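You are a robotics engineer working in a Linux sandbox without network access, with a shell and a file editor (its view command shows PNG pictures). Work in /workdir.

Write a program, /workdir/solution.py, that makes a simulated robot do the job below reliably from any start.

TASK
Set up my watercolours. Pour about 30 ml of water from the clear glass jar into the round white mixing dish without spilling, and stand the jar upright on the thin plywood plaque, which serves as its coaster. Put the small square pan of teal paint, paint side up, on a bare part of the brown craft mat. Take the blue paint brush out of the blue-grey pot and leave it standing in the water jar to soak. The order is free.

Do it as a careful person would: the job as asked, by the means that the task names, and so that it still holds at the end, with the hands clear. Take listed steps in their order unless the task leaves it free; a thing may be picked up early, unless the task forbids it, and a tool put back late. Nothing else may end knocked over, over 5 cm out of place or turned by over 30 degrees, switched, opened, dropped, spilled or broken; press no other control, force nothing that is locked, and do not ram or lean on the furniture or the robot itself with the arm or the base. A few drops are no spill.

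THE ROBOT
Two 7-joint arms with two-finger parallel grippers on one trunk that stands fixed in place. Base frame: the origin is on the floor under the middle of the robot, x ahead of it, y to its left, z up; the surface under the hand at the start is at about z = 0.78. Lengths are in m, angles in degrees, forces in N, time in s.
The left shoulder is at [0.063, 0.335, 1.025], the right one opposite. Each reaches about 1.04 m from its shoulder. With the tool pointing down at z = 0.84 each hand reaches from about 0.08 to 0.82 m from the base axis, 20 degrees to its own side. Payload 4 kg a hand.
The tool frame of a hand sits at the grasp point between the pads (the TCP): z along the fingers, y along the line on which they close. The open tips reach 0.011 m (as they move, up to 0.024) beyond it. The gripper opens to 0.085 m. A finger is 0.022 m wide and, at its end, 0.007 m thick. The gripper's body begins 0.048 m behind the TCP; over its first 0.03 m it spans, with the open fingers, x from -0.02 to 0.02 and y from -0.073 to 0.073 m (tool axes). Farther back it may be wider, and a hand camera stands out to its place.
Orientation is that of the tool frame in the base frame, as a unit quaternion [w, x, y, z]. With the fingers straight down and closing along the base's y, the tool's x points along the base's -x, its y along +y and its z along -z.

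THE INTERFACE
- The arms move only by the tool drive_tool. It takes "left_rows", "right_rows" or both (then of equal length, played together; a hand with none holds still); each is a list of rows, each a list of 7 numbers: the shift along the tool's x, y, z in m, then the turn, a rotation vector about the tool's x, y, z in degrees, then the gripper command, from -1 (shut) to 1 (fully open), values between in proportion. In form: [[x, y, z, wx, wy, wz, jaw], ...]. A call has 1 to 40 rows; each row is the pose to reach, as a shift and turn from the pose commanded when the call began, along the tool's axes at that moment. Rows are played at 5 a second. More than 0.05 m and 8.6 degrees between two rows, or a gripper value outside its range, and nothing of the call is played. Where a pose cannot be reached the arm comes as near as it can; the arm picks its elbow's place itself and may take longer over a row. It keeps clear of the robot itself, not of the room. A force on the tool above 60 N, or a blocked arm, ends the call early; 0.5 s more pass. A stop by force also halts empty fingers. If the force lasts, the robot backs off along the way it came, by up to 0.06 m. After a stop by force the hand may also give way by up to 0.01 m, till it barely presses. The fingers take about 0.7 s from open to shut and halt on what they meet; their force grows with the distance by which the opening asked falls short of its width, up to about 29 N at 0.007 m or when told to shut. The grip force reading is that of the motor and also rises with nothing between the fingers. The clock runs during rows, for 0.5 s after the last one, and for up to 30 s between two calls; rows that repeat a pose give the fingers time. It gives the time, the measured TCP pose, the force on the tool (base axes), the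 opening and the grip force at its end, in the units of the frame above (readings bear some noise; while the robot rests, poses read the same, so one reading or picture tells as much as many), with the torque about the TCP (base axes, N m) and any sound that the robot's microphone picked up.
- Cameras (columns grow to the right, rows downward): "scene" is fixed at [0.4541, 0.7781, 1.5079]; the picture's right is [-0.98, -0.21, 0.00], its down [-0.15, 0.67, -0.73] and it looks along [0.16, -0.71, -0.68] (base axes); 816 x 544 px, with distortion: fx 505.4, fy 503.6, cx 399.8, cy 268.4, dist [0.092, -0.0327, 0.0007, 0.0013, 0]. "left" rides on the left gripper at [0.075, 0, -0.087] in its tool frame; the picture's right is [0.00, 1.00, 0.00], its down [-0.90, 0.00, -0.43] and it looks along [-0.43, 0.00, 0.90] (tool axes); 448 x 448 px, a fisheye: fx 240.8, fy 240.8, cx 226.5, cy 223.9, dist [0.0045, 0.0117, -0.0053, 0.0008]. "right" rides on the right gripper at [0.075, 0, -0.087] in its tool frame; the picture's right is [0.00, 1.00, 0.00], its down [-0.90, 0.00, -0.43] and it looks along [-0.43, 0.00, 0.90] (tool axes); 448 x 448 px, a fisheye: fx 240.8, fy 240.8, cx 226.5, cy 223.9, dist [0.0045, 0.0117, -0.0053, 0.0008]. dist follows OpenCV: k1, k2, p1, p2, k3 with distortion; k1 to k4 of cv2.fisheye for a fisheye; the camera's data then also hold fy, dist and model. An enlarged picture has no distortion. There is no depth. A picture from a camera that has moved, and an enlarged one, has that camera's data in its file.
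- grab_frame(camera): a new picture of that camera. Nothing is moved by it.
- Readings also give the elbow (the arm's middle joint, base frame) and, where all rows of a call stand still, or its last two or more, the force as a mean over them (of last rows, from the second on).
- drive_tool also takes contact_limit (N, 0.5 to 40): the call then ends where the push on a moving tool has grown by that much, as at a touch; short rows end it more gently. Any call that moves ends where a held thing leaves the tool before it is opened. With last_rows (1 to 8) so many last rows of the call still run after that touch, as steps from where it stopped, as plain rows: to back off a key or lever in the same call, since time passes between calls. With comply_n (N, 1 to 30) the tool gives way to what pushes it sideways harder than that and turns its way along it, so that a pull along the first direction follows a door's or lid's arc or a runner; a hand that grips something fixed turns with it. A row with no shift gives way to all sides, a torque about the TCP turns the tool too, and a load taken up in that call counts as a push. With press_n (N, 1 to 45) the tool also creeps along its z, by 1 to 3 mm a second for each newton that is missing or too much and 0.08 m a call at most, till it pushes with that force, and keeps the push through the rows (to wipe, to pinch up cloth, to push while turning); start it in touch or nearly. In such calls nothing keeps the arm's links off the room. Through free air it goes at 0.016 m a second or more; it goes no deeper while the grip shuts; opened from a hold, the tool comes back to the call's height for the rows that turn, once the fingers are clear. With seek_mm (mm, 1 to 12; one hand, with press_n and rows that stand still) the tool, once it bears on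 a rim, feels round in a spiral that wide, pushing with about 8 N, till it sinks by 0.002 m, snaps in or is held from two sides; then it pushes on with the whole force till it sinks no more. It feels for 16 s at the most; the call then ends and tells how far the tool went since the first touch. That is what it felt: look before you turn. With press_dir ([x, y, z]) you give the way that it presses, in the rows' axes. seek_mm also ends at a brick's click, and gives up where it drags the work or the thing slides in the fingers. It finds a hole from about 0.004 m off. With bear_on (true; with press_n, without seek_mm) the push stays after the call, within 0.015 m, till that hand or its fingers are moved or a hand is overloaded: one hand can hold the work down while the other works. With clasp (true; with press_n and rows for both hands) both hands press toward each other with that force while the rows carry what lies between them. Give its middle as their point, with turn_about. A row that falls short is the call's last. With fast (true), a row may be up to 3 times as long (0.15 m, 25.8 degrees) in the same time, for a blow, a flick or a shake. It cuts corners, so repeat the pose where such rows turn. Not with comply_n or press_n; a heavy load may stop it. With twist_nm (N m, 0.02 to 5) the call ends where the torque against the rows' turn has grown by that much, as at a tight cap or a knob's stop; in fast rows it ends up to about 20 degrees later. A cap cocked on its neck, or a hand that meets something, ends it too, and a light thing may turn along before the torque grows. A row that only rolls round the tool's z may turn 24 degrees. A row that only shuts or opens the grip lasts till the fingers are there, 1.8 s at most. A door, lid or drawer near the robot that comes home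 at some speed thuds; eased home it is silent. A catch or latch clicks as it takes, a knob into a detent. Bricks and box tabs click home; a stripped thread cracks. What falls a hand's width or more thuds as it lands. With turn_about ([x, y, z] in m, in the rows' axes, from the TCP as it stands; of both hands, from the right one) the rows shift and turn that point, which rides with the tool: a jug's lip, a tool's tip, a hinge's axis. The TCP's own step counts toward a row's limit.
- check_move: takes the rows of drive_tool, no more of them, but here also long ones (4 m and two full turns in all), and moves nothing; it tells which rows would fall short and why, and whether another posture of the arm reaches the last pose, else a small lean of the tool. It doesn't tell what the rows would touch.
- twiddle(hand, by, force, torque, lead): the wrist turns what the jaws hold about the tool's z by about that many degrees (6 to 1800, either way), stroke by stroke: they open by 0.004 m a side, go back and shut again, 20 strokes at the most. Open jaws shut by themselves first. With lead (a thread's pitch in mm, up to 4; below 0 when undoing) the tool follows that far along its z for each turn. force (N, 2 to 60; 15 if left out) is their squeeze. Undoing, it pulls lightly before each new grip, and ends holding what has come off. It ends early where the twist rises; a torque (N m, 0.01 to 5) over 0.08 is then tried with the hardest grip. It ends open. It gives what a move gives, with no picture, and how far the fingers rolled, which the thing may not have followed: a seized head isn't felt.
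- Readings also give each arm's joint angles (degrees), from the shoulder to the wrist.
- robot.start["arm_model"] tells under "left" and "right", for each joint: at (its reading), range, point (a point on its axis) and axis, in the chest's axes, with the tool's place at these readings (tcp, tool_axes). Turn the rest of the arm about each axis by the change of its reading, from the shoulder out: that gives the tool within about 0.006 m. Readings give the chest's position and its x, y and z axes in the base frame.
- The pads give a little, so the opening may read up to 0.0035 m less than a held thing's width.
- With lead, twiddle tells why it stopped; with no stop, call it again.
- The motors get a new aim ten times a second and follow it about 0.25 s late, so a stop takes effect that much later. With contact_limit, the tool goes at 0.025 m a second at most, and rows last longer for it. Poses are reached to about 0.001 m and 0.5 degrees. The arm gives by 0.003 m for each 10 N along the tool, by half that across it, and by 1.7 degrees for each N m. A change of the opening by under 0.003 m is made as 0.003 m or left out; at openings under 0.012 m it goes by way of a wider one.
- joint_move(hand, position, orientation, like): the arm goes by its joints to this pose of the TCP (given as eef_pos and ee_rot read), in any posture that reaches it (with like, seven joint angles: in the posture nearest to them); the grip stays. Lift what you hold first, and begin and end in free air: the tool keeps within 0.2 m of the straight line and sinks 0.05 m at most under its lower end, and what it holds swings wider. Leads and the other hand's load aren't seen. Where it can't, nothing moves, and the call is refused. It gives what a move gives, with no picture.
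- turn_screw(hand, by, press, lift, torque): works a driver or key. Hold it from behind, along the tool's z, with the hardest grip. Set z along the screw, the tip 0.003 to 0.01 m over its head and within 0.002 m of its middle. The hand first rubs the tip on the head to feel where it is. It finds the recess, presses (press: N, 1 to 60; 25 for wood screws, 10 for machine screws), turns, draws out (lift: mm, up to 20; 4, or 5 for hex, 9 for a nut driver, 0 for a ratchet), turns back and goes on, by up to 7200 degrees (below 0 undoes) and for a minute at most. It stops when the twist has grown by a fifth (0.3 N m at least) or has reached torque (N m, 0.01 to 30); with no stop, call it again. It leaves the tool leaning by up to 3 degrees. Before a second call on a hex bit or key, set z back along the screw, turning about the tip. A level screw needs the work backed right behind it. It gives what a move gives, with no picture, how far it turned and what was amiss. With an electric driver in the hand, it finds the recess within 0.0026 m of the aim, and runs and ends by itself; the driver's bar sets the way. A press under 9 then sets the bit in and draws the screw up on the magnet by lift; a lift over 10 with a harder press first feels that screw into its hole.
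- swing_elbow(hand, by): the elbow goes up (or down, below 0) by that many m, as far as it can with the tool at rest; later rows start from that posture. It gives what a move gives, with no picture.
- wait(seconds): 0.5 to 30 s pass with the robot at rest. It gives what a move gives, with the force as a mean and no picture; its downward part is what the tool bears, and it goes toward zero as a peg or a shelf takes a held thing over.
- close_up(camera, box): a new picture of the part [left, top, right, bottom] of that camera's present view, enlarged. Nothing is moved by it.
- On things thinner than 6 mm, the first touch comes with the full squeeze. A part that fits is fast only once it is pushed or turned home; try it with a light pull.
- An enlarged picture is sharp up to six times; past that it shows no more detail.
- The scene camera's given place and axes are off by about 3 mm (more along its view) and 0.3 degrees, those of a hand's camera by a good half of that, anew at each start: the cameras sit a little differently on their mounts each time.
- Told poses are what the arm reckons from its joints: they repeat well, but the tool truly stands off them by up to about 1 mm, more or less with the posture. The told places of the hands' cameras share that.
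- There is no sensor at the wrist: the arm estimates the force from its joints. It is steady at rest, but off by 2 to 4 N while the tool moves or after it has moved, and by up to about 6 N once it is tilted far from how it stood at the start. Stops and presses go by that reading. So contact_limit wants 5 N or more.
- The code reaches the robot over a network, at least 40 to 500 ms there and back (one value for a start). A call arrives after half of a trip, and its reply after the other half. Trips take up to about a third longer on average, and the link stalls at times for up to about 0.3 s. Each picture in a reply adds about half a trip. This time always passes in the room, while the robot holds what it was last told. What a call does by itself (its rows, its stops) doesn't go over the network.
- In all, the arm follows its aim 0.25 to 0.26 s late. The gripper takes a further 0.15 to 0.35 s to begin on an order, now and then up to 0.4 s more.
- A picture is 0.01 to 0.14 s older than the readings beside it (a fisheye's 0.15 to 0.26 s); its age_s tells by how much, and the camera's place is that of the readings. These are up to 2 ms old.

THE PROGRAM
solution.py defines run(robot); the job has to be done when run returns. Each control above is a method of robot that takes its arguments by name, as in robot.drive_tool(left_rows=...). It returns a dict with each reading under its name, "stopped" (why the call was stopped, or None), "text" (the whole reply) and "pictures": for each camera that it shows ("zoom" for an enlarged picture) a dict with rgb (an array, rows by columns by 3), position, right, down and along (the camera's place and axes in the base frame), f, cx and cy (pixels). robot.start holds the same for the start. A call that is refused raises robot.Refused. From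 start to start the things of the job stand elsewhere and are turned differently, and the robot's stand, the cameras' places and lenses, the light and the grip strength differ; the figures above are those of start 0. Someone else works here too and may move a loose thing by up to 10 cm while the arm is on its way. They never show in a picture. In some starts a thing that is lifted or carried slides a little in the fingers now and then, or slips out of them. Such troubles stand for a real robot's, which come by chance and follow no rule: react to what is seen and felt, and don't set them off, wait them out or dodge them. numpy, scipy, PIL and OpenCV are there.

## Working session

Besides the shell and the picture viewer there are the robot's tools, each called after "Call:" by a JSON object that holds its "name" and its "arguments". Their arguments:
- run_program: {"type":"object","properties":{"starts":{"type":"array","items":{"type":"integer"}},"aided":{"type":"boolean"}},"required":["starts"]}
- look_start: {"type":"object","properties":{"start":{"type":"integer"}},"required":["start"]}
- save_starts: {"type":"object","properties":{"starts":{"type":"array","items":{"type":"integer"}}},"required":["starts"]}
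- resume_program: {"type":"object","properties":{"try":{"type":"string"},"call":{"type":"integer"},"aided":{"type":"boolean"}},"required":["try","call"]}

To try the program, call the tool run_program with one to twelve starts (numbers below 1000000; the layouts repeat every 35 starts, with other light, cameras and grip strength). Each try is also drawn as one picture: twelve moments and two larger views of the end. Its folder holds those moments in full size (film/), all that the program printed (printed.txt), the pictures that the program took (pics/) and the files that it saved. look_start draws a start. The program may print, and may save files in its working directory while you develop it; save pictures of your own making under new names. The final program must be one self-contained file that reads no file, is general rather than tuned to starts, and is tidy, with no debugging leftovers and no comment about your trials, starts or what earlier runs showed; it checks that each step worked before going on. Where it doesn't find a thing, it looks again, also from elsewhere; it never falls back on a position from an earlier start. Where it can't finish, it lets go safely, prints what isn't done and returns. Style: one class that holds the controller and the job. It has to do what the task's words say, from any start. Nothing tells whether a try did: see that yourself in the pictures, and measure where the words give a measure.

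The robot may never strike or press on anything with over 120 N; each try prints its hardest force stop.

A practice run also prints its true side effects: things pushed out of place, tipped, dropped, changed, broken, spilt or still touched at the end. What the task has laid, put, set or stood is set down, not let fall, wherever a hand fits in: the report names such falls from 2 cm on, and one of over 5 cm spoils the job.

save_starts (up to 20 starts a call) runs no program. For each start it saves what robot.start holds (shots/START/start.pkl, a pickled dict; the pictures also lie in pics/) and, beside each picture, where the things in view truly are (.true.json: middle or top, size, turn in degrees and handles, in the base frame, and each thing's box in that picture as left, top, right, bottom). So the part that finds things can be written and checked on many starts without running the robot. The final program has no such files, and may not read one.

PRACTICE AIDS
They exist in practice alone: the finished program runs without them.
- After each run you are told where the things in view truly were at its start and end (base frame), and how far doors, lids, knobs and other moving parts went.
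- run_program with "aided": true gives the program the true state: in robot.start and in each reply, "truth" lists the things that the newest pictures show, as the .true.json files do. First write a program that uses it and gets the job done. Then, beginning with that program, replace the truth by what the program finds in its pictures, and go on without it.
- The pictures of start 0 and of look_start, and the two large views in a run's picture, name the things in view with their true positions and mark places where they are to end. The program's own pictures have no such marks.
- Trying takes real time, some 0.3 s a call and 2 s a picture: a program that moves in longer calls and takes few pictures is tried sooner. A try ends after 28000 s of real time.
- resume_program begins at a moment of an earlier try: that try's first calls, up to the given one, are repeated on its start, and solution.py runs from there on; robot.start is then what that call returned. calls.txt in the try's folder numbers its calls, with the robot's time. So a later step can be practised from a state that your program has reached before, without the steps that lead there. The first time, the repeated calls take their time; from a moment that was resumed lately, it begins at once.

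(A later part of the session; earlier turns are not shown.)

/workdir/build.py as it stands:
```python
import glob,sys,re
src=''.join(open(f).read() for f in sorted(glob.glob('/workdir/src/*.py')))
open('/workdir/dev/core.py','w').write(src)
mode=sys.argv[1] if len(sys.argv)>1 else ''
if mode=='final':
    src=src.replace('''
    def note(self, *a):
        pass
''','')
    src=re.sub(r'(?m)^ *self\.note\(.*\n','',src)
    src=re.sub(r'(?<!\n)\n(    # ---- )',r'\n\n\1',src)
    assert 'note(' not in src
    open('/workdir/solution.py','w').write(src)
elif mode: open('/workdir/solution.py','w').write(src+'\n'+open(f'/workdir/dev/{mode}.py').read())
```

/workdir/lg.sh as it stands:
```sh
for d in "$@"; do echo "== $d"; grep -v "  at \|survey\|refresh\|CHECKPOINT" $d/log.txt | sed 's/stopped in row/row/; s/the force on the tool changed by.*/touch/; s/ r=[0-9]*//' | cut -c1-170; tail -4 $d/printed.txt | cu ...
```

View /workdir/runs/023_start80/film.png

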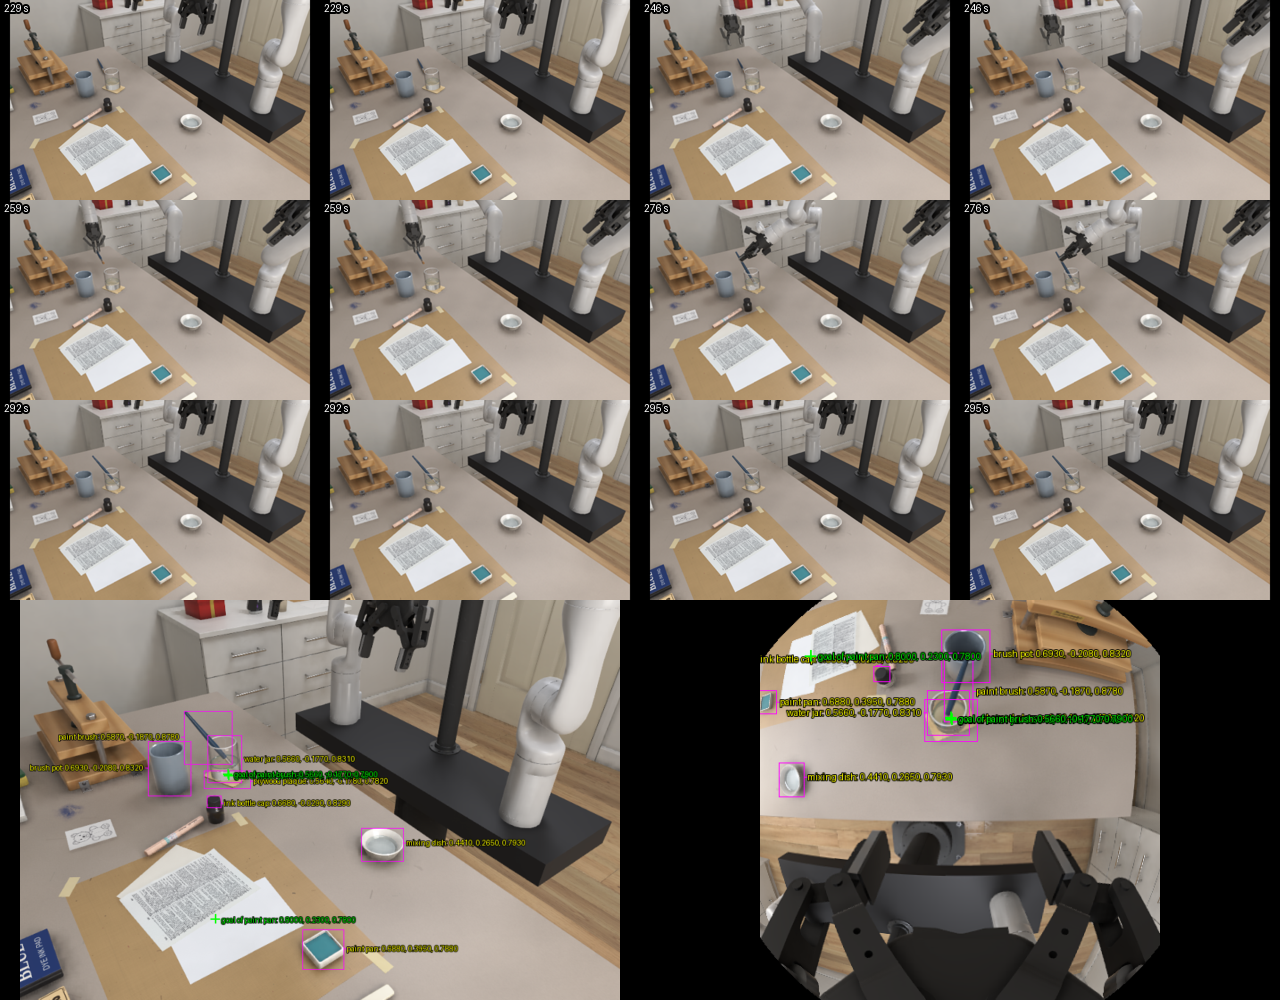

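```bash
cd /workdir; python3 build.py full; cat dev/full.py; df -h /workdir | tail -1; du -sh runs
```

```text
exec(open('/workdir/dev/spy.py').read())
class Dev(Spy):
    def note(s,kind,*a):
        super().note(kind,*a)
        if kind=='step' or kind=='prepour': s.save(a=a)
def run(robot):
    s=Dev(robot); s.run(); s.p('end',s.poured,[w for w,_,_ in s.open_steps()])
    if 'dish' in s.at: s.zoom('left',s.on_table(s.at['dish']),.13)
/dev/vda        252G  3.3G   78G   4% /
1.8G	runs
```

Call:
{"name": "run_program", "arguments": {"starts": [72,82,83,84,85,86,87,88,89,90,91,92], "aided": true}}

```text
start 72: the program ran to its end; ended at 274 s after 142 calls; force stops 0; side effects: none; picture: runs/024_start72/film.png
truly, at the start (base frame, m): water jar middle [0.492, -0.173, 0.827], turned -143.0 degrees; mixing dish middle [0.514, 0.067, 0.793], turned 0.0 degrees; front plaque face top [0.405, -0.302, 0.784], turned -42.0 degrees; paint pan middle [0.416, 0.209, 0.787], turned -61.0 degrees; craft mat top [0.75, 0.28, 0.78], turned -90.0 degrees; paint brush middle [0.643, -0.184, 0.88], turned -90.0 degrees; water jar top [0.492, -0.173, 0.786], turned -143.0 degrees; ink bottle cap middle [0.618, 0.021, 0.829], turned -140.0 degrees; ink bottle middle [0.618, 0.021, 0.806], turned -140.0 degrees; marker middle [0.713, 0.029, 0.787], turned -73.0 degrees; dictionary page middle [0.757, 0.202, 0.781], its own corners [[0.647, 0.265, 0.781], [0.668, 0.111, 0.783], [0.867, 0.14, 0.783], [0.847, 0.292, 0.781]], 100% lying open; white journal card middle [0.731, 0.309, 0.781], its own corners [[0.632, 0.383, 0.781], [0.626, 0.244, 0.781], [0.829, 0.235, 0.781], [0.835, 0.374, 0.781]], 100% lying open; plywood plaque middle [0.405, -0.302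, 0.782], turned -45.0 degrees; cream card panel middle [0.771, 0.14, 0.781], its own corners [[0.674, 0.152, 0.781], [0.725, 0.053, 0.781], [0.869, 0.128, 0.781], [0.818, 0.226, 0.781]], 100% lying open; brush pot middle [0.643, -0.158, 0.832], turned -90.0 degrees; marker cap middle [0.77, 0.047, 0.787], turned -73.0 degrees
truly, at the end (base frame, m): water jar middle [0.407, -0.299, 0.831], turned -137.0 degrees; mixing dish middle [0.514, 0.067, 0.793], turned 0.0 degrees; front plaque face top [0.405, -0.302, 0.784], turned -42.0 degrees; paint pan middle [0.672, 0.444, 0.788], turned -90.0 degrees; craft mat top [0.75, 0.28, 0.78], turned -90.0 degrees; paint brush middle [0.398, -0.321, 0.878], turned -126.0 degrees; water jar top [0.407, -0.299, 0.79], turned -137.0 degrees; brush pot middle [0.643, -0.158, 0.832], turned -90.0 degrees; ink bottle cap middle [0.618, 0.021, 0.829], turned -140.0 degrees; ink bottle middle [0.618, 0.021, 0.806], turned -140.0 degrees; marker middle [0.713, 0.029, 0.787], turned -73.0 degrees; plywood plaque middle [0.405, -0.302, 0.782], turned -45.0 degrees; screw handle middle [0.755, -0.456, 1.001], turned to 0.0 degrees (shut 0.0, open 360.0)
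truly, parts that move: screw handle turns from 0 (shut) to 360 (open) degrees: 0 at the start, 0 to 0 on the way, 0 at the end; embossing folder turns from 0 (shut) to 97 (open) degrees: -0 at the start, -0 to -0 on the way, -0 at the end; press carriage slides from 0 (shut) to 265 (open) mm: -0 at the start, -0 to -0 on the way, -0 at the end; press platen slides from 0 (shut) to 41 (open) mm: 0 at the start, 0 to 0 on the way, 0 at the end
Done; 30 ml went into the dish.

start 82: the program ran to its end; ended at 487 s after 267 calls; force stops 0; side effects: none; picture: runs/024_start82/film.png
truly, at the start (base frame, m): water jar middle [0.532, 0.116, 0.827], turned -85.0 degrees; mixing dish middle [0.429, 0.207, 0.793], turned -87.0 degrees; front plaque face top [0.584, -0.322, 0.784], turned -44.0 degrees; paint pan middle [0.475, 0.374, 0.787], turned 33.0 degrees; craft mat top [0.85, 0.28, 0.78], turned -90.0 degrees; paint brush middle [0.743, -0.184, 0.88], turned -90.0 degrees; water jar top [0.532, 0.116, 0.786], turned -85.0 degrees
truly, at the end (base frame, m): water jar middle [0.694, 0.361, 0.828], turned -53.0 degrees; mixing dish middle [0.429, 0.207, 0.793], turned -87.0 degrees; front plaque face top [0.585, -0.321, 0.784], turned -44.0 degrees; paint pan middle [0.71, 0.435, 0.788], turned 0.0 degrees; craft mat top [0.85, 0.28, 0.78], turned -90.0 degrees; paint brush middle [0.708, 0.342, 0.874], turned 84.0 degrees; water jar top [0.694, 0.361, 0.786], turned -53.0 degrees; plywood plaque middle [0.585, -0.321, 0.782], turned -47.0 degrees
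truly, parts that move: embossing folder turns from 0 (shut) to 97 (open) degrees: -0 at the start, -0 to -0 on the way, -0 at the end; press carriage slides from 0 (shut) to 265 (open) mm: -0 at the start, -0 to -0 on the way, -0 at the end; press platen slides from 0 (shut) to 41 (open) mm: 0 at the start, 0 to 0 on the way, 0 at the end; screw handle turns from 0 (shut) to 360 (open) degrees: 0 at the start, 0 to 0 on the way, 0 at the end
Trouble: the pan is not in the fingers.
Trouble: the jar doesn't show clearly.
Trouble: the jar doesn't show clearly.
Trouble: the jar doesn't show clearly.
Trouble: the jar doesn't show clearly.
Not done: the jar is not on its coaster.

start 83: the program ran to its end; ended at 234 s after 133 calls; force stops 0; side effects: none; picture: runs/024_start83/film.png
truly, at the start (base frame, m): water jar middle [0.544, -0.061, 0.827], turned 105.0 degrees; mixing dish middle [0.404, 0.196, 0.793], turned 60.0 degrees; front plaque face top [0.489, -0.463, 0.784], turned 71.0 degrees; paint pan middle [0.529, 0.333, 0.787], turned -65.0 degrees; craft mat top [0.8, 0.23, 0.78], turned -90.0 degrees; paint brush middle [0.693, -0.234, 0.88], turned -90.0 degrees; water jar top [0.544, -0.061, 0.786], turned 105.0 degrees; brush pot middle [0.693, -0.208, 0.832], turned -90.0 degrees; ink bottle cap middle [0.668, -0.029, 0.829], turned -140.0 degrees; ink bottle middle [0.668, -0.029, 0.806], turned -140.0 degrees; plywood plaque middle [0.489, -0.463, 0.782], turned 68.0 degrees; marker middle [0.763, -0.021, 0.787], turned -73.0 degrees; screw handle middle [0.805, -0.506, 1.001], turned to 0.0 degrees (shut 0.0, open 360.0)
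truly, at the end (base frame, m): water jar middle [0.491, -0.462, 0.831], turned 110.0 degrees; mixing dish middle [0.404, 0.196, 0.793], turned 60.0 degrees; front plaque face top [0.489, -0.464, 0.784], turned 71.0 degrees; paint pan middle [0.68, 0.396, 0.788], turned -91.0 degrees; craft mat top [0.8, 0.23, 0.78], turned -90.0 degrees; paint brush middle [0.469, -0.469, 0.878], turned -149.0 degrees; water jar top [0.491, -0.462, 0.79], turned 110.0 degrees; brush pot middle [0.693, -0.208, 0.832], turned -90.0 degrees; ink bottle cap middle [0.668, -0.029, 0.829], turned -140.0 degrees
truly, parts that move: screw handle turns from 0 (shut) to 360 (open) degrees: 0 at the start, 0 to 0 on the way, 0 at the end; embossing folder turns from 0 (shut) to 97 (open) degrees: -0 at the start, -0 to -0 on the way, -0 at the end; press carriage slides from 0 (shut) to 265 (open) mm: -0 at the start, -0 to -0 on the way, -0 at the end; press crank turns from 0 (shut) to 360 (open) degrees: -0 at the start, -0 to -0 on the way, -0 at the end; press platen slides from 0 (shut) to 41 (open) mm: 0 at the start, 0 to 0 on the way, 0 at the end
Done; 28 ml went into the dish.

start 84: the program ran to its end; ended at 246 s after 128 calls; force stops 0; side effects: none; picture: runs/024_start84/film.png
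truly, at the start (base frame, m): water jar middle [0.463, -0.142, 0.827], turned 24.0 degrees; mixing dish middle [0.593, 0.134, 0.793], turned -12.0 degrees; front plaque face top [0.601, -0.191, 0.784], turned 153.0 degrees; paint pan middle [0.516, 0.397, 0.787], turned -173.0 degrees; craft mat top [0.85, 0.23, 0.78], turned -90.0 degrees; paint brush middle [0.743, -0.234, 0.88], turned -90.0 degrees; water jar top [0.463, -0.142, 0.786], turned 24.0 degrees; plywood plaque middle [0.601, -0.191, 0.782], turned 150.0 degrees; brush pot middle [0.743, -0.208, 0.832], turned -90.0 degrees; ink bottle cap middle [0.718, -0.029, 0.829], turned -140.0 degrees; ink bottle middle [0.718, -0.029, 0.806], turned -140.0 degrees
truly, at the end (base frame, m): water jar middle [0.605, -0.197, 0.831], turned 39.0 degrees; mixing dish middle [0.593, 0.134, 0.793], turned -12.0 degrees; front plaque face top [0.601, -0.191, 0.784], turned 153.0 degrees; paint pan middle [0.727, 0.388, 0.788], turned -180.0 degrees; craft mat top [0.85, 0.23, 0.78], turned -90.0 degrees; paint brush middle [0.615, -0.218, 0.878], turned -117.0 degrees; water jar top [0.605, -0.197, 0.79], turned 39.0 degrees; plywood plaque middle [0.601, -0.191, 0.782], turned 150.0 degrees; ink bottle cap middle [0.718, -0.029, 0.829], turned -140.0 degrees; brush pot middle [0.743, -0.208, 0.832], turned -90.0 degrees; ink bottle middle [0.718, -0.029, 0.806], turned -140.0 degrees
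truly, parts that move: embossing folder turns from 0 (shut) to 97 (open) degrees: -0 at the start, -0 to -0 on the way, -0 at the end; press carriage slides from 0 (shut) to 265 (open) mm: -0 at the start, -0 to -0 on the way, -0 at the end; press crank turns from 0 (shut) to 360 (open) degrees: -0 at the start, -0 to -0 on the way, -0 at the end; press platen slides from 0 (shut) to 41 (open) mm: 0 at the start, 0 to 0 on the way, 0 at the end; screw handle turns from 0 (shut) to 360 (open) degrees: 0 at the start, 0 to 0 on the way, 0 at the end
Done; 29 ml went into the dish.

start 85: the program ran to its end; ended at 226 s after 122 calls; force stops 0; side effects: none; picture: runs/024_start85/film.png
truly, at the start (base frame, m): water jar middle [0.428, -0.133, 0.827], turned -151.0 degrees; mixing dish middle [0.537, 0.174, 0.793], turned -85.0 degrees; front plaque face top [0.484, -0.391, 0.784], turned -175.0 degrees; paint pan middle [0.383, 0.283, 0.787], turned -121.0 degrees; craft mat top [0.8, 0.28, 0.78], turned -90.0 degrees; paint brush middle [0.693, -0.183, 0.88], turned -90.0 degrees; water jar top [0.428, -0.133, 0.786], turned -151.0 degrees; ink bottle cap middle [0.668, 0.022, 0.829], turned -140.0 degrees; plywood plaque middle [0.484, -0.391, 0.782], turned -178.0 degrees; ink bottle middle [0.668, 0.022, 0.806], turned -140.0 degrees; brush pot middle [0.693, -0.158, 0.832], turned -90.0 degrees; marker middle [0.763, 0.029, 0.787], turned -73.0 degrees
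truly, at the end (base frame, m): water jar middle [0.486, -0.394, 0.831], turned -126.0 degrees; mixing dish middle [0.537, 0.174, 0.793], turned -85.0 degrees; front plaque face top [0.484, -0.391, 0.784], turned -175.0 degrees; paint pan middle [0.682, 0.443, 0.788], turned -90.0 degrees; craft mat top [0.8, 0.28, 0.78], turned -90.0 degrees; paint brush middle [0.481, -0.416, 0.878], turned -143.0 degrees; water jar top [0.486, -0.394, 0.79], turned -126.0 degrees; plywood plaque middle [0.484, -0.391, 0.782], turned -178.0 degrees; brush pot middle [0.693, -0.158, 0.832], turned -90.0 degrees; ink bottle cap middle [0.668, 0.022, 0.829], turned -140.0 degrees
truly, parts that move: screw handle turns from 0 (shut) to 360 (open) degrees: 0 at the start, 0 to 0 on the way, 0 at the end; embossing folder turns from 0 (shut) to 97 (open) degrees: -0 at the start, -0 to -0 on the way, -0 at the end; press carriage slides from 0 (shut) to 265 (open) mm: -0 at the start, -0 to -0 on the way, -0 at the end; press platen slides from 0 (shut) to 41 (open) mm: 0 at the start, 0 to 0 on the way, 0 at the end
Done; 30 ml went into the dish.

start 86: the program ran to its end; ended at 260 s after 123 calls; force stops 0; side effects: none; picture: runs/024_start86/film.png
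truly, at the start (base frame, m): water jar middle [0.447, -0.033, 0.827], turned -4.0 degrees; mixing dish middle [0.411, 0.191, 0.793], turned 88.0 degrees; front plaque face top [0.348, -0.15, 0.784], turned -13.0 degrees; paint pan middle [0.515, 0.327, 0.787], turned -175.0 degrees; craft mat top [0.75, 0.33, 0.78], turned -90.0 degrees; paint brush middle [0.643, -0.134, 0.88], turned -90.0 degrees; water jar top [0.447, -0.033, 0.786], turned -4.0 degrees; plywood plaque middle [0.348, -0.15, 0.782], turned -16.0 degrees; ink bottle cap middle [0.618, 0.071, 0.829], turned -140.0 degrees; ink bottle middle [0.618, 0.071, 0.806], turned -140.0 degrees; white journal card middle [0.731, 0.359, 0.781], its own corners [[0.632, 0.433, 0.781], [0.626, 0.294, 0.781], [0.829, 0.285, 0.781], [0.835, 0.424, 0.781]], 100% lying open; brush pot middle [0.643, -0.108, 0.832], turned -90.0 degrees; dictionary page middle [0.757, 0.252, 0.781], its own corners [[0.647, 0.315, 0.781], [0.668, 0.161, 0.783], [0.867, 0.19, 0.783], [0.847, 0.342, 0.781]], 100% lying open; marker middle [0.713, 0.079, 0.787], turned -73.0 degrees; cream card panel middle [0.771, 0.19, 0.781], its own corners [[0.674, 0.202, 0.781], [0.725, 0.103, 0.781], [0.869, 0.178, 0.781], [0.818, 0.276, 0.781]], 100% lying open
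truly, at the end (base frame, m): water jar middle [0.35, -0.145, 0.831], turned -27.0 degrees; mixing dish middle [0.411, 0.191, 0.793], turned 88.0 degrees; front plaque face top [0.348, -0.15, 0.784], turned -13.0 degrees; paint pan middle [0.663, 0.492, 0.788], turned 180.0 degrees; craft mat top [0.75, 0.33, 0.78], turned -90.0 degrees; paint brush middle [0.329, -0.155, 0.878], turned -113.0 degrees; water jar top [0.35, -0.145, 0.79], turned -27.0 degrees; plywood plaque middle [0.348, -0.15, 0.782], turned -16.0 degrees; ink bottle cap middle [0.618, 0.071, 0.829], turned -140.0 degrees; brush pot middle [0.643, -0.108, 0.832], turned -90.0 degrees; screw handle middle [0.755, -0.406, 1.001], turned to 0.0 degrees (shut 0.0, open 360.0); ink bottle middle [0.618, 0.071, 0.806], turned -140.0 degrees
truly, parts that move: screw handle turns from 0 (shut) to 360 (open) degrees: 0 at the start, 0 to 0 on the way, 0 at the end; embossing folder turns from 0 (shut) to 97 (open) degrees: -0 at the start, -0 to -0 on the way, -0 at the end; press carriage slides from 0 (shut) to 265 (open) mm: -0 at the start, -0 to -0 on the way, -0 at the end; press platen slides from 0 (shut) to 41 (open) mm: 0 at the start, 0 to 0 on the way, 0 at the end
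Done; 27 ml went into the dish.

start 87: the program ran to its end; ended at 380 s after 208 calls; force stops 0; side effects: brush on the floor; water jar broken; spilled 96 ml or g; water jar was dropped, not set down; something was spilt; picture: runs/024_start87/film.png
truly, at the start (base frame, m): water jar middle [0.378, -0.182, 0.827], turned -176.0 degrees; mixing dish middle [0.478, 0.024, 0.793], turned 58.0 degrees; front plaque face top [0.571, -0.149, 0.784], turned 49.0 degrees; paint pan middle [0.458, 0.36, 0.787], turned -155.0 degrees; craft mat top [0.8, 0.33, 0.78], turned -90.0 degrees; paint brush middle [0.693, -0.133, 0.88], turned -90.0 degrees; water jar top [0.378, -0.182, 0.786], turned -176.0 degrees; plywood plaque middle [0.571, -0.149, 0.782], turned 46.0 degrees; brush pot middle [0.693, -0.108, 0.832], turned -90.0 degrees; ink bottle cap middle [0.668, 0.072, 0.829], turned -140.0 degrees; ink bottle middle [0.668, 0.072, 0.806], turned -140.0 degrees; screw handle middle [0.805, -0.406, 1.001], turned to 0.0 degrees (shut 0.0, open 360.0)
truly, at the end (base frame, m): mixing dish middle [0.478, 0.024, 0.793], turned 58.0 degrees; front plaque face top [0.572, -0.148, 0.784], turned 49.0 degrees; paint pan middle [0.682, 0.491, 0.788], turned 180.0 degrees; craft mat top [0.8, 0.33, 0.78], turned -90.0 degrees; screw handle middle [0.805, -0.406, 1.001], turned to 0.0 degrees (shut 0.0, open 360.0)
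truly, parts that move: screw handle turns from 0 (shut) to 360 (open) degrees: 0 at the start, 0 to 0 on the way, 0 at the end; embossing folder turns from 0 (shut) to 97 (open) degrees: -0 at the start, -0 to -0 on the way, -0 at the end; press carriage slides from 0 (shut) to 265 (open) mm: -0 at the start, -0 to -0 on the way, -0 at the end; press platen slides from 0 (shut) to 41 (open) mm: 0 at the start, 0 to 0 on the way, 0 at the end
Not done: the jar is not on its coaster; the brush is not in the jar.

start 88: the program ran to its end; ended at 850 s after 458 calls; force stops 0; side effects: none; picture: runs/024_start88/film.png
truly, at the start (base frame, m): water jar middle [0.387, 0.056, 0.827], turned -149.0 degrees; mixing dish middle [0.369, 0.378, 0.793], turned -101.0 degrees; front plaque face top [0.433, -0.324, 0.784], turned 63.0 degrees; paint pan middle [0.517, 0.503, 0.787], turned 172.0 degrees; craft mat top [0.75, 0.33, 0.78], turned -90.0 degrees; paint brush middle [0.643, -0.134, 0.88], turned -90.0 degrees; water jar top [0.387, 0.056, 0.786], turned -149.0 degrees; brush pot middle [0.643, -0.108, 0.832], turned -90.0 degrees; ink bottle cap middle [0.618, 0.071, 0.829], turned -140.0 degrees; plywood plaque middle [0.433, -0.324, 0.782], turned 60.0 degrees; ink bottle middle [0.618, 0.071, 0.806], turned -140.0 degrees; white journal card middle [0.731, 0.359, 0.781], its own corners [[0.632, 0.433, 0.781], [0.626, 0.294, 0.781], [0.829, 0.285, 0.781], [0.835, 0.424, 0.781]], 100% lying open; dictionary page middle [0.757, 0.252, 0.781], its own corners [[0.647, 0.315, 0.781], [0.668, 0.161, 0.783], [0.867, 0.19, 0.783], [0.847, 0.342, 0.781]], 100% lying open; screw handle middle [0.755, -0.406, 1.001], turned to 0.0 degrees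 (shut 0.0, open 360.0); marker middle [0.713, 0.079, 0.787], turned -73.0 degrees; cream card panel middle [0.771, 0.19, 0.781], its own corners [[0.674, 0.202, 0.781], [0.725, 0.103, 0.781], [0.869, 0.178, 0.781], [0.818, 0.276, 0.781]], 100% lying open
truly, at the end (base frame, m): water jar middle [0.454, 0.472, 0.827], turned -138.0 degrees; mixing dish middle [0.369, 0.378, 0.793], turned -101.0 degrees; front plaque face top [0.435, -0.323, 0.784], turned 63.0 degrees; paint pan middle [0.672, 0.501, 0.788], turned 180.0 degrees; craft mat top [0.75, 0.33, 0.78], turned -90.0 degrees; paint brush middle [0.434, 0.461, 0.874], turned 3.0 degrees; water jar top [0.454, 0.472, 0.786], turned -138.0 degrees; plywood plaque middle [0.435, -0.323, 0.782], turned 60.0 degrees; screw handle middle [0.755, -0.406, 1.001], turned to 0.0 degrees (shut 0.0, open 360.0)
truly, parts that move: screw handle turns from 0 (shut) to 360 (open) degrees: 0 at the start, 0 to 0 on the way, 0 at the end; embossing folder turns from 0 (shut) to 97 (open) degrees: -0 at the start, -0 to -0 on the way, -0 at the end; press carriage slides from 0 (shut) to 265 (open) mm: -0 at the start, -0 to -0 on the way, -0 at the end; press crank turns from 0 (shut) to 360 (open) degrees: -0 at the start, -0 to -0 on the way, -0 at the end; press platen slides from 0 (shut) to 41 (open) mm: 0 at the start, 0 to 0 on the way, 0 at the end
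Trouble: the pouring doesn't come off.
Trouble: no clear way for the left hand.
Trouble: the jar doesn't show clearly.
Trouble: the jar doesn't show clearly.
Trouble: the right hand fell short of its aim.
Not done: the jar is not on its coaster.

start 89: the program ran to its end; ended at 255 s after 133 calls; force stops 0; side effects: none; picture: runs/024_start89/film.png
truly, at the start (base frame, m): water jar middle [0.427, -0.176, 0.827], turned 78.0 degrees; mixing dish middle [0.451, 0.123, 0.793], turned -172.0 degrees; front plaque face top [0.444, -0.314, 0.784], turned 106.0 degrees; paint pan middle [0.408, 0.393, 0.787], turned -53.0 degrees; craft mat top [0.8, 0.28, 0.78], turned -90.0 degrees; paint brush middle [0.693, -0.183, 0.88], turned -90.0 degrees; water jar top [0.427, -0.176, 0.786], turned 78.0 degrees; plywood plaque middle [0.444, -0.314, 0.782], turned 103.0 degrees; ink bottle cap middle [0.668, 0.022, 0.829], turned -140.0 degrees; brush pot middle [0.693, -0.158, 0.832], turned -90.0 degrees; ink bottle middle [0.668, 0.022, 0.806], turned -140.0 degrees
truly, at the end (base frame, m): water jar middle [0.445, -0.315, 0.831], turned 82.0 degrees; mixing dish middle [0.451, 0.123, 0.793], turned -172.0 degrees; front plaque face top [0.444, -0.314, 0.784], turned 106.0 degrees; paint pan middle [0.687, 0.443, 0.788], turned -90.0 degrees; craft mat top [0.8, 0.28, 0.78], turned -90.0 degrees; paint brush middle [0.438, -0.336, 0.878], turned -142.0 degrees; water jar top [0.445, -0.315, 0.79], turned 82.0 degrees; plywood plaque middle [0.444, -0.314, 0.782], turned 103.0 degrees; screw handle middle [0.805, -0.456, 1.001], turned to 0.0 degrees (shut 0.0, open 360.0)
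truly, parts that move: screw handle turns from 0 (shut) to 360 (open) degrees: 0 at the start, 0 to 0 on the way, 0 at the end; embossing folder turns from 0 (shut) to 97 (open) degrees: -0 at the start, -0 to -0 on the way, -0 at the end; press carriage slides from 0 (shut) to 265 (open) mm: -0 at the start, -0 to -0 on the way, -0 at the end; press platen slides from 0 (shut) to 41 (open) mm: 0 at the start, 0 to 0 on the way, 0 at the end
Done; 30 ml went into the dish.

start 90: the program ran to its end; ended at 470 s after 248 calls; force stops 0; side effects: none; picture: runs/024_start90/film.png
truly, at the start (base frame, m): water jar middle [0.338, 0.194, 0.827], turned 1.0 degrees; mixing dish middle [0.346, 0.023, 0.793], turned 94.0 degrees; front plaque face top [0.35, -0.096, 0.784], turned 62.0 degrees; paint pan middle [0.302, 0.32, 0.787], turned -78.0 degrees; craft mat top [0.75, 0.33, 0.78], turned -90.0 degrees; paint brush middle [0.643, -0.134, 0.88], turned -90.0 degrees; water jar top [0.338, 0.194, 0.786], turned 1.0 degrees; brush pot middle [0.643, -0.108, 0.832], turned -90.0 degrees; plywood plaque middle [0.35, -0.096, 0.782], turned 59.0 degrees; ink bottle cap middle [0.618, 0.071, 0.829], turned -140.0 degrees; ink bottle middle [0.618, 0.071, 0.806], turned -140.0 degrees; screw handle middle [0.755, -0.406, 1.001], turned to 0.0 degrees (shut 0.0, open 360.0); press platen middle [0.755, -0.39, 0.859], slid to 0.0 (shut 0.0, open 0.041); marker middle [0.713, 0.079, 0.787], turned -73.0 degrees; white journal card middle [0.731, 0.359, 0.781], its own corners [[0.632, 0.433, 0.781], [0.626, 0.294, 0.781], [0.829, 0.285, 0.781], [0.835, 0.424, 0.781]], 100% lying open; burnisher middle [0.668, 0.605, 0.783], turned -3.0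 degrees
truly, at the end (base frame, m): water jar middle [0.42, -0.066, 0.83], turned -176.0 degrees; mixing dish middle [0.346, 0.023, 0.793], turned 94.0 degrees; front plaque face top [0.351, -0.096, 0.784], turned 62.0 degrees; paint pan middle [0.688, 0.499, 0.788], turned -90.0 degrees; craft mat top [0.75, 0.33, 0.78], turned -90.0 degrees; paint brush middle [0.425, -0.042, 0.876], turned 95.0 degrees; water jar top [0.417, -0.067, 0.789], turned -176.0 degrees; plywood plaque middle [0.351, -0.096, 0.782], turned 59.0 degrees; ink bottle cap middle [0.618, 0.071, 0.829], turned -140.0 degrees; brush pot middle [0.643, -0.108, 0.832], turned -90.0 degrees; screw handle middle [0.755, -0.406, 1.001], turned to 0.0 degrees (shut 0.0, open 360.0); ink bottle middle [0.618, 0.071, 0.806], turned -140.0 degrees
truly, parts that move: screw handle turns from 0 (shut) to 360 (open) degrees: 0 at the start, 0 to 0 on the way, 0 at the end; press platen slides from 0 (shut) to 41 (open) mm: 0 at the start, 0 to 0 on the way, 0 at the end; embossing folder turns from 0 (shut) to 97 (open) degrees: -0 at the start, -0 to -0 on the way, -0 at the end; press carriage slides from 0 (shut) to 265 (open) mm: -0 at the start, -0 to -0 on the way, -0 at the end
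Trouble: the left hand was stopped: stopped in row 20 (left hand): the held thing left the tool; the commanded pose is now the measured one.
Trouble: the dish is not where it was.
Trouble: no clear way for the left hand.
Trouble: no clear way for the right hand.
Trouble: no clear way for the left hand.
Trouble: the jar doesn't show clearly.
Not done: the water is not poured.

start 91: the program ran to its end; ended at 224 s after 122 calls; force stops 0; side effects: none; picture: runs/024_start91/film.png
truly, at the start (base frame, m): water jar middle [0.421, -0.112, 0.827], turned -164.0 degrees; mixing dish middle [0.34, 0.304, 0.793], turned 133.0 degrees; front plaque face top [0.511, -0.229, 0.784], turned -176.0 degrees; paint pan middle [0.306, 0.105, 0.787], turned 76.0 degrees; craft mat top [0.75, 0.33, 0.78], turned -90.0 degrees; paint brush middle [0.643, -0.134, 0.88], turned -90.0 degrees; water jar top [0.421, -0.112, 0.786], turned -164.0 degrees; ink bottle cap middle [0.618, 0.071, 0.829], turned -140.0 degrees; ink bottle middle [0.618, 0.071, 0.806], turned -140.0 degrees; plywood plaque middle [0.511, -0.229, 0.782], turned -179.0 degrees; brush pot middle [0.643, -0.108, 0.832], turned -90.0 degrees; marker middle [0.713, 0.079, 0.787], turned -73.0 degrees; screw handle middle [0.755, -0.406, 1.001], turned to 0.0 degrees (shut 0.0, open 360.0); dictionary page middle [0.757, 0.252, 0.781], its own corners [[0.647, 0.315, 0.781], [0.668, 0.161, 0.783], [0.867, 0.19, 0.783], [0.847, 0.342, 0.781]], 100% lying open
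truly, at the end (base frame, m): water jar middle [0.512, -0.23, 0.831], turned -151.0 degrees; mixing dish middle [0.34, 0.304, 0.793], turned 133.0 degrees; front plaque face top [0.511, -0.229, 0.784], turned -176.0 degrees; paint pan middle [0.666, 0.499, 0.788], turned 90.0 degrees; craft mat top [0.75, 0.33, 0.78], turned -90.0 degrees; paint brush middle [0.497, -0.247, 0.878], turned -131.0 degrees; water jar top [0.512, -0.23, 0.79], turned -151.0 degrees; plywood plaque middle [0.511, -0.229, 0.782], turned -179.0 degrees; ink bottle cap middle [0.618, 0.071, 0.829], turned -140.0 degrees; brush pot middle [0.643, -0.108, 0.832], turned -90.0 degrees; screw handle middle [0.755, -0.406, 1.001], turned to 0.0 degrees (shut 0.0, open 360.0); ink bottle middle [0.618, 0.071, 0.806], turned -140.0 degrees
truly, parts that move: screw handle turns from 0 (shut) to 360 (open) degrees: 0 at the start, 0 to 0 on the way, 0 at the end; embossing folder turns from 0 (shut) to 97 (open) degrees: -0 at the start, -0 to -0 on the way, -0 at the end; press carriage slides from 0 (shut) to 265 (open) mm: -0 at the start, -0 to -0 on the way, -0 at the end; press platen slides from 0 (shut) to 41 (open) mm: 0 at the start, 0 to 0 on the way, 0 at the end
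Done; 28 ml went into the dish.

start 92: the program ran to its end; ended at 251 s after 130 calls; force stops 0; side effects: none; picture: runs/024_start92/film.png
truly, at the start (base frame, m): water jar middle [0.495, -0.018, 0.827], turned -111.0 degrees; mixing dish middle [0.39, 0.271, 0.793], turned -17.0 degrees; front plaque face top [0.531, -0.188, 0.784], turned -126.0 degrees; paint pan middle [0.401, 0.378, 0.787], turned 171.0 degrees; craft mat top [0.8, 0.28, 0.78], turned -90.0 degrees; paint brush middle [0.693, -0.184, 0.88], turned -90.0 degrees; water jar top [0.495, -0.018, 0.786], turned -111.0 degrees; plywood plaque middle [0.531, -0.188, 0.782], turned -129.0 degrees; ink bottle cap middle [0.668, 0.021, 0.829], turned -140.0 degrees; brush pot middle [0.693, -0.158, 0.832], turned -90.0 degrees; ink bottle middle [0.668, 0.021, 0.806], turned -140.0 degrees
truly, at the end (base frame, m): water jar middle [0.535, -0.191, 0.831], turned -100.0 degrees; mixing dish middle [0.39, 0.271, 0.793], turned -17.0 degrees; front plaque face top [0.531, -0.188, 0.784], turned -126.0 degrees; paint pan middle [0.683, 0.445, 0.788], turned 90.0 degrees; craft mat top [0.8, 0.28, 0.78], turned -90.0 degrees; paint brush middle [0.541, -0.213, 0.878], turned -122.0 degrees; water jar top [0.535, -0.191, 0.79], turned -100.0 degrees; plywood plaque middle [0.531, -0.188, 0.782], turned -129.0 degrees; brush pot middle [0.693, -0.158, 0.832], turned -90.0 degrees; ink bottle cap middle [0.668, 0.021, 0.829], turned -140.0 degrees
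truly, parts that move: screw handle turns from 0 (shut) to 360 (open) degrees: 0 at the start, 0 to 0 on the way, 0 at the end; embossing folder turns from 0 (shut) to 97 (open) degrees: -0 at the start, -0 to -0 on the way, -0 at the end; press carriage slides from 0 (shut) to 265 (open) mm: -0 at the start, -0 to -0 on the way, -0 at the end; press platen slides from 0 (shut) to 41 (open) mm: 0 at the start, 0 to 0 on the way, 0 at the end
Done; 32 ml went into the dish.
```

```bash
cd /workdir; cat runs/024_start87/log.txt | grep -v "survey\|refresh" | sed 's/ r=[0-9]*//' | cut -c1-190 | tail -75
```

```text
[107 t=207] brush hand [-1.   0.7 -2.2] tilt 21.4 21 hd -132 0.78
[109 t=207] near jar [-0.8  1.2] 0.92
[110 t=210]   at right [ 0.5364 -0.1891  1.0634] 85 [24.4, 27.7, -17.7, 76.9, 39.0, 86.1, 41.8] F [0.4, -0.4, -2.0] 0.0097
[113 t=220]   at right [ 0.5279 -0.1445  1.0139] 84 [29.6, 32.6, -17.2, 78.0, 39.2, 83.8, 34.3] F [-0.3, -0.4, -2.1] 0.0557
[120 t=230] brush pot [151.1  40.4   1.5] tilt 25.9 31 hd -47 0.1
[122 t=230] brush jar [ 0.2  2.4 -0.4] tilt 31.2 31 hd -124 0.91
[122 t=230] step handle_jar
[122 t=230] CHECKPOINT 122
[124 t=240] choose right 20 2.405 0.0 True
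[125 t=245]   at right [ 0.5011 -0.107   0.9314] -30 [64.4, 34.7, 9.8, 111.9, 67.3, 55.1, -138.0] F [0.8, -1.0, -1.1] 0.0851
[126 t=245] near jar [2.4 0.4] 0.92
[127 t=245] gauge True [-0.2  1.9  0.3] tilt 0.0 0 ml 130.4 [0.93 0.38]
[128 t=248]   at right [ 0.5275 -0.1232  0.8832] -30 [61.7, 41.3, 12.3, 112.7, 73.7, 48.9, -145.3] F [0.4, -0.1, -0.6] 0.0851
[129 t=248] gauge True [0.1 2.1 0.3] tilt 0.0 0 ml 130.1 [0.92 0.42]
[130 t=252]   at right [ 0.571  -0.147   0.8497] -30 [57.0, 46.6, 15.1, 111.3, 81.0, 43.0, -149.8] F [-0.2, 1.3, -1.3] 0.0851
[133 t=258] gauge False [1.5 1.1 0.1] tilt 1.3 0 ml 125.0 [0.94 0.53]
[134 t=260]   at right [ 0.5711 -0.1467  0.8674] -30 [56.6, 44.1, 14.7, 111.1, 79.0, 43.7, -146.1] F [0.4, -1.0, -6.2] 0.0739
[137 t=260] choose right 19 2.963 0.241 True
[138 t=262]   at right [ 0.571  -0.1471  0.8699] -30 [56.6, 43.7, 14.6, 111.1, 78.8, 43.9, -145.7] F [0.1, -1.4, -5.8] 0.0739
[139 t=268]   at right [0.3957 0.0816 0.8697] -35 [78.6, 54.9, 2.9, 79.5, 49.1, 78.0, -136.4] F [1.5, -0.3, -3.1] 0.0739
[141 t=272] gauge False [ 1.3  1.6 -0.5] tilt 0.7 0 ml 128.5 [0.9  0.48]
[141 t=272] ready [ 0.2 -0.3 -0.1] [0.3 0.6 0. ]
[142 t=272] near dish [0.3 2.9] 0.93
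[142 t=272] locate dish [0.4 2.3] 0.96
[142 t=272] prepour right -35.0 139.628
[142 t=272] CHECKPOINT 142
[143 t=278]   at right [0.4501 0.0465 0.8721] -35 [32.2, 42.8, -21.6, 79.9, 17.4, 60.7, -92.4] F [-0.7, 0.5, -2.9] 0.0739
[144 t=278] gauge False [ 0.3  2.1 -1. ] tilt 54.9 55 ml 323.2 [0.88]
[144 t=278] ready [ 0.4 -0.6 -1.2] [0.2 1.8 0. ]
[145 t=278] near dish [1.  2.9] 0.58
[147 t=286]   at right [0.3977 0.0826 0.8689] -34 [78.4, 55.3, 2.9, 78.6, 48.8, 78.5, -135.7] F [0.0, -0.6, -2.9] 0.0739
[149 t=290] gauge False [1.8 0.4 0.1] tilt 1.9 0 ml 118.2 [0.88 0.65]
[149 t=290] ready [ 0.6 -0.9 -0.1] [ 0.1 -0.4  0. ]
[149 t=290] poured right 21.408
[152 t=290] choose right 19 2.907 0.126 True
[153 t=294]   at right [0.3974 0.0828 0.8703] -35 [78.8, 55.1, 3.7, 78.5, 48.2, 78.2, -135.6] F [1.4, 1.8, -4.1] 0.0739
[155 t=298] gauge False [ 1.4  1.  -0. ] tilt 1.5 0 ml 119.5 [0.88 0.66]
[155 t=298] ready [ 0.4 -0.6 -0.3] [-0.  -0.3  0. ]
[156 t=298] near dish [-1.   2.9] 0.51
[156 t=298] locate dish [0.2 2.2] 0.75
[156 t=298] prepour right -35.0 139.628
[156 t=298] CHECKPOINT 156
[157 t=304]   at right [0.4497 0.046  0.8726] -35 [32.2, 42.5, -20.9, 80.1, 16.3, 60.4, -91.4] F [-0.5, -0.3, -2.4] 0.0739
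[158 t=304] gauge False [ 0.   2.6 -0.9] tilt 55.4 55 ml 323.2 [0.88]
[158 t=304] ready [ 1.1 -0.5 -1.3] [0.2 1.9 0. ]
[159 t=304] near dish [0.8 2.8] 0.58
[161 t=312]   at right [0.3966 0.0824 0.8696] -35 [78.9, 55.3, 3.8, 78.4, 47.9, 78.3, -135.6] F [2.0, -0.2, -3.5] 0.0739
[163 t=316] gauge False [ 1.6  0.5 -0.5] tilt 1.5 0 ml 109.8 [0.89 0.57]
[163 t=316] ready [ 0.2 -0.5 -0.2] [ 0.1 -0.4  0. ]
[163 t=316] poured right 29.84
[166 t=316] choose right 12 9.319 1.332 True
[167 t=319]   at right [0.3968 0.083  0.8992] -35 [78.9, 52.5, 3.9, 77.8, 47.5, 80.4, -133.0] F [0.3, -0.2, -6.0] 0.0739
[168 t=326]   at right [ 0.4517 -0.5387  0.9006] -67 [27.8, 34.0, 31.4, 135.9, 101.6, 34.6, -168.1] F [0.1, 1.1, -4.9] 0.0739
[169 t=326] gauge False [0.3 0.2 0.6] tilt 0.6 0 ml 323.2 [0.94]
[169 t=326] ready [-0.1 -1.7  0.1] [0.3 0.7 0. ]
[170 t=328]   at right [ 0.4404 -0.5679  0.8992] -68 [23.4, 34.4, 32.5, 137.4, 109.5, 34.1, -173.0] F [-0.6, 0.8, -4.2] 0.0739
[171 t=328] gauge False [1.6 0.5 0.5] tilt 0.6 0 ml 323.2 [0.94]
[171 t=328] ready [-0.3 -0.9  0.4] [0.5 0.9 0. ]
[172 t=330]   at right [ 0.426  -0.6013  0.8984] -69 [10.9, 32.7, 24.4, 138.9, 117.2, 38.7, -176.2] F [0.2, -0.2, -5.6] 0.0739
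[173 t=330] gauge False [1.1 0.8 0.5] tilt 0.8 0 ml 323.2 [0.94]
[173 t=330] ready [ 0.  -1.1  0.2] [0.3 1.  0. ]
[174 t=333]   at right [ 0.4137 -0.6325  0.8696] -70 [-13.6, 37.0, 0.1, 139.0, 121.2, 52.8, -175.8] F [-0.3, 1.0, -3.9] 0.0739
[178 t=338] gauge False [1.2 0.1 0.6] tilt 0.9 0 ml 115.1 [0.94 0.58]
[178 t=338] ready [ 0.1 -1.3  0.1] [-0.1  0.5 -0. ]
[179 t=339]   at right [ 0.4136 -0.6324  0.8696] -70 [-13.6, 37.0, 0.2, 139.0, 121.2, 52.8, -175.8] F [-0.5, 1.1, -3.9] 0.0739
[180 t=343]   lowered -2.8 F [0.8, 0.8, -2.5]
[181 t=344] SOUND heard crash, thud, thud
[182 t=346]   at right [ 0.3925 -0.5743  0.894 ] -70 [-13.4, 32.2, -15.4, 143.0, 105.4, 60.7, -170.6] F [0.1, -0.8, -2.0] 0.0851
[189 t=358] brush pot [293.4 585.2 868.4] tilt 25.6 88 hd -46 0.1
[191 t=358] brush None [485.4 647.3 772.3] tilt 90.8 88 hd -76 0.21
[197 t=367] brush pot [261.7 587.1 866.9] tilt 26.2 88 hd -135 0.05
[199 t=367] brush None [535.3 487.3 772.7] tilt 89.6 88 hd 109 0.23
[205 t=376] brush pot [255.9 593.5 866.9] tilt 26.1 88 hd -151 0.04
[207 t=376] brush None [517.2 654.1 773.1] tilt 89.3 88 hd -98 0.19
[207 t=376] end 29.8402521060748 ['the jar is not on its coaster', 'the brush is not in the jar']
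```

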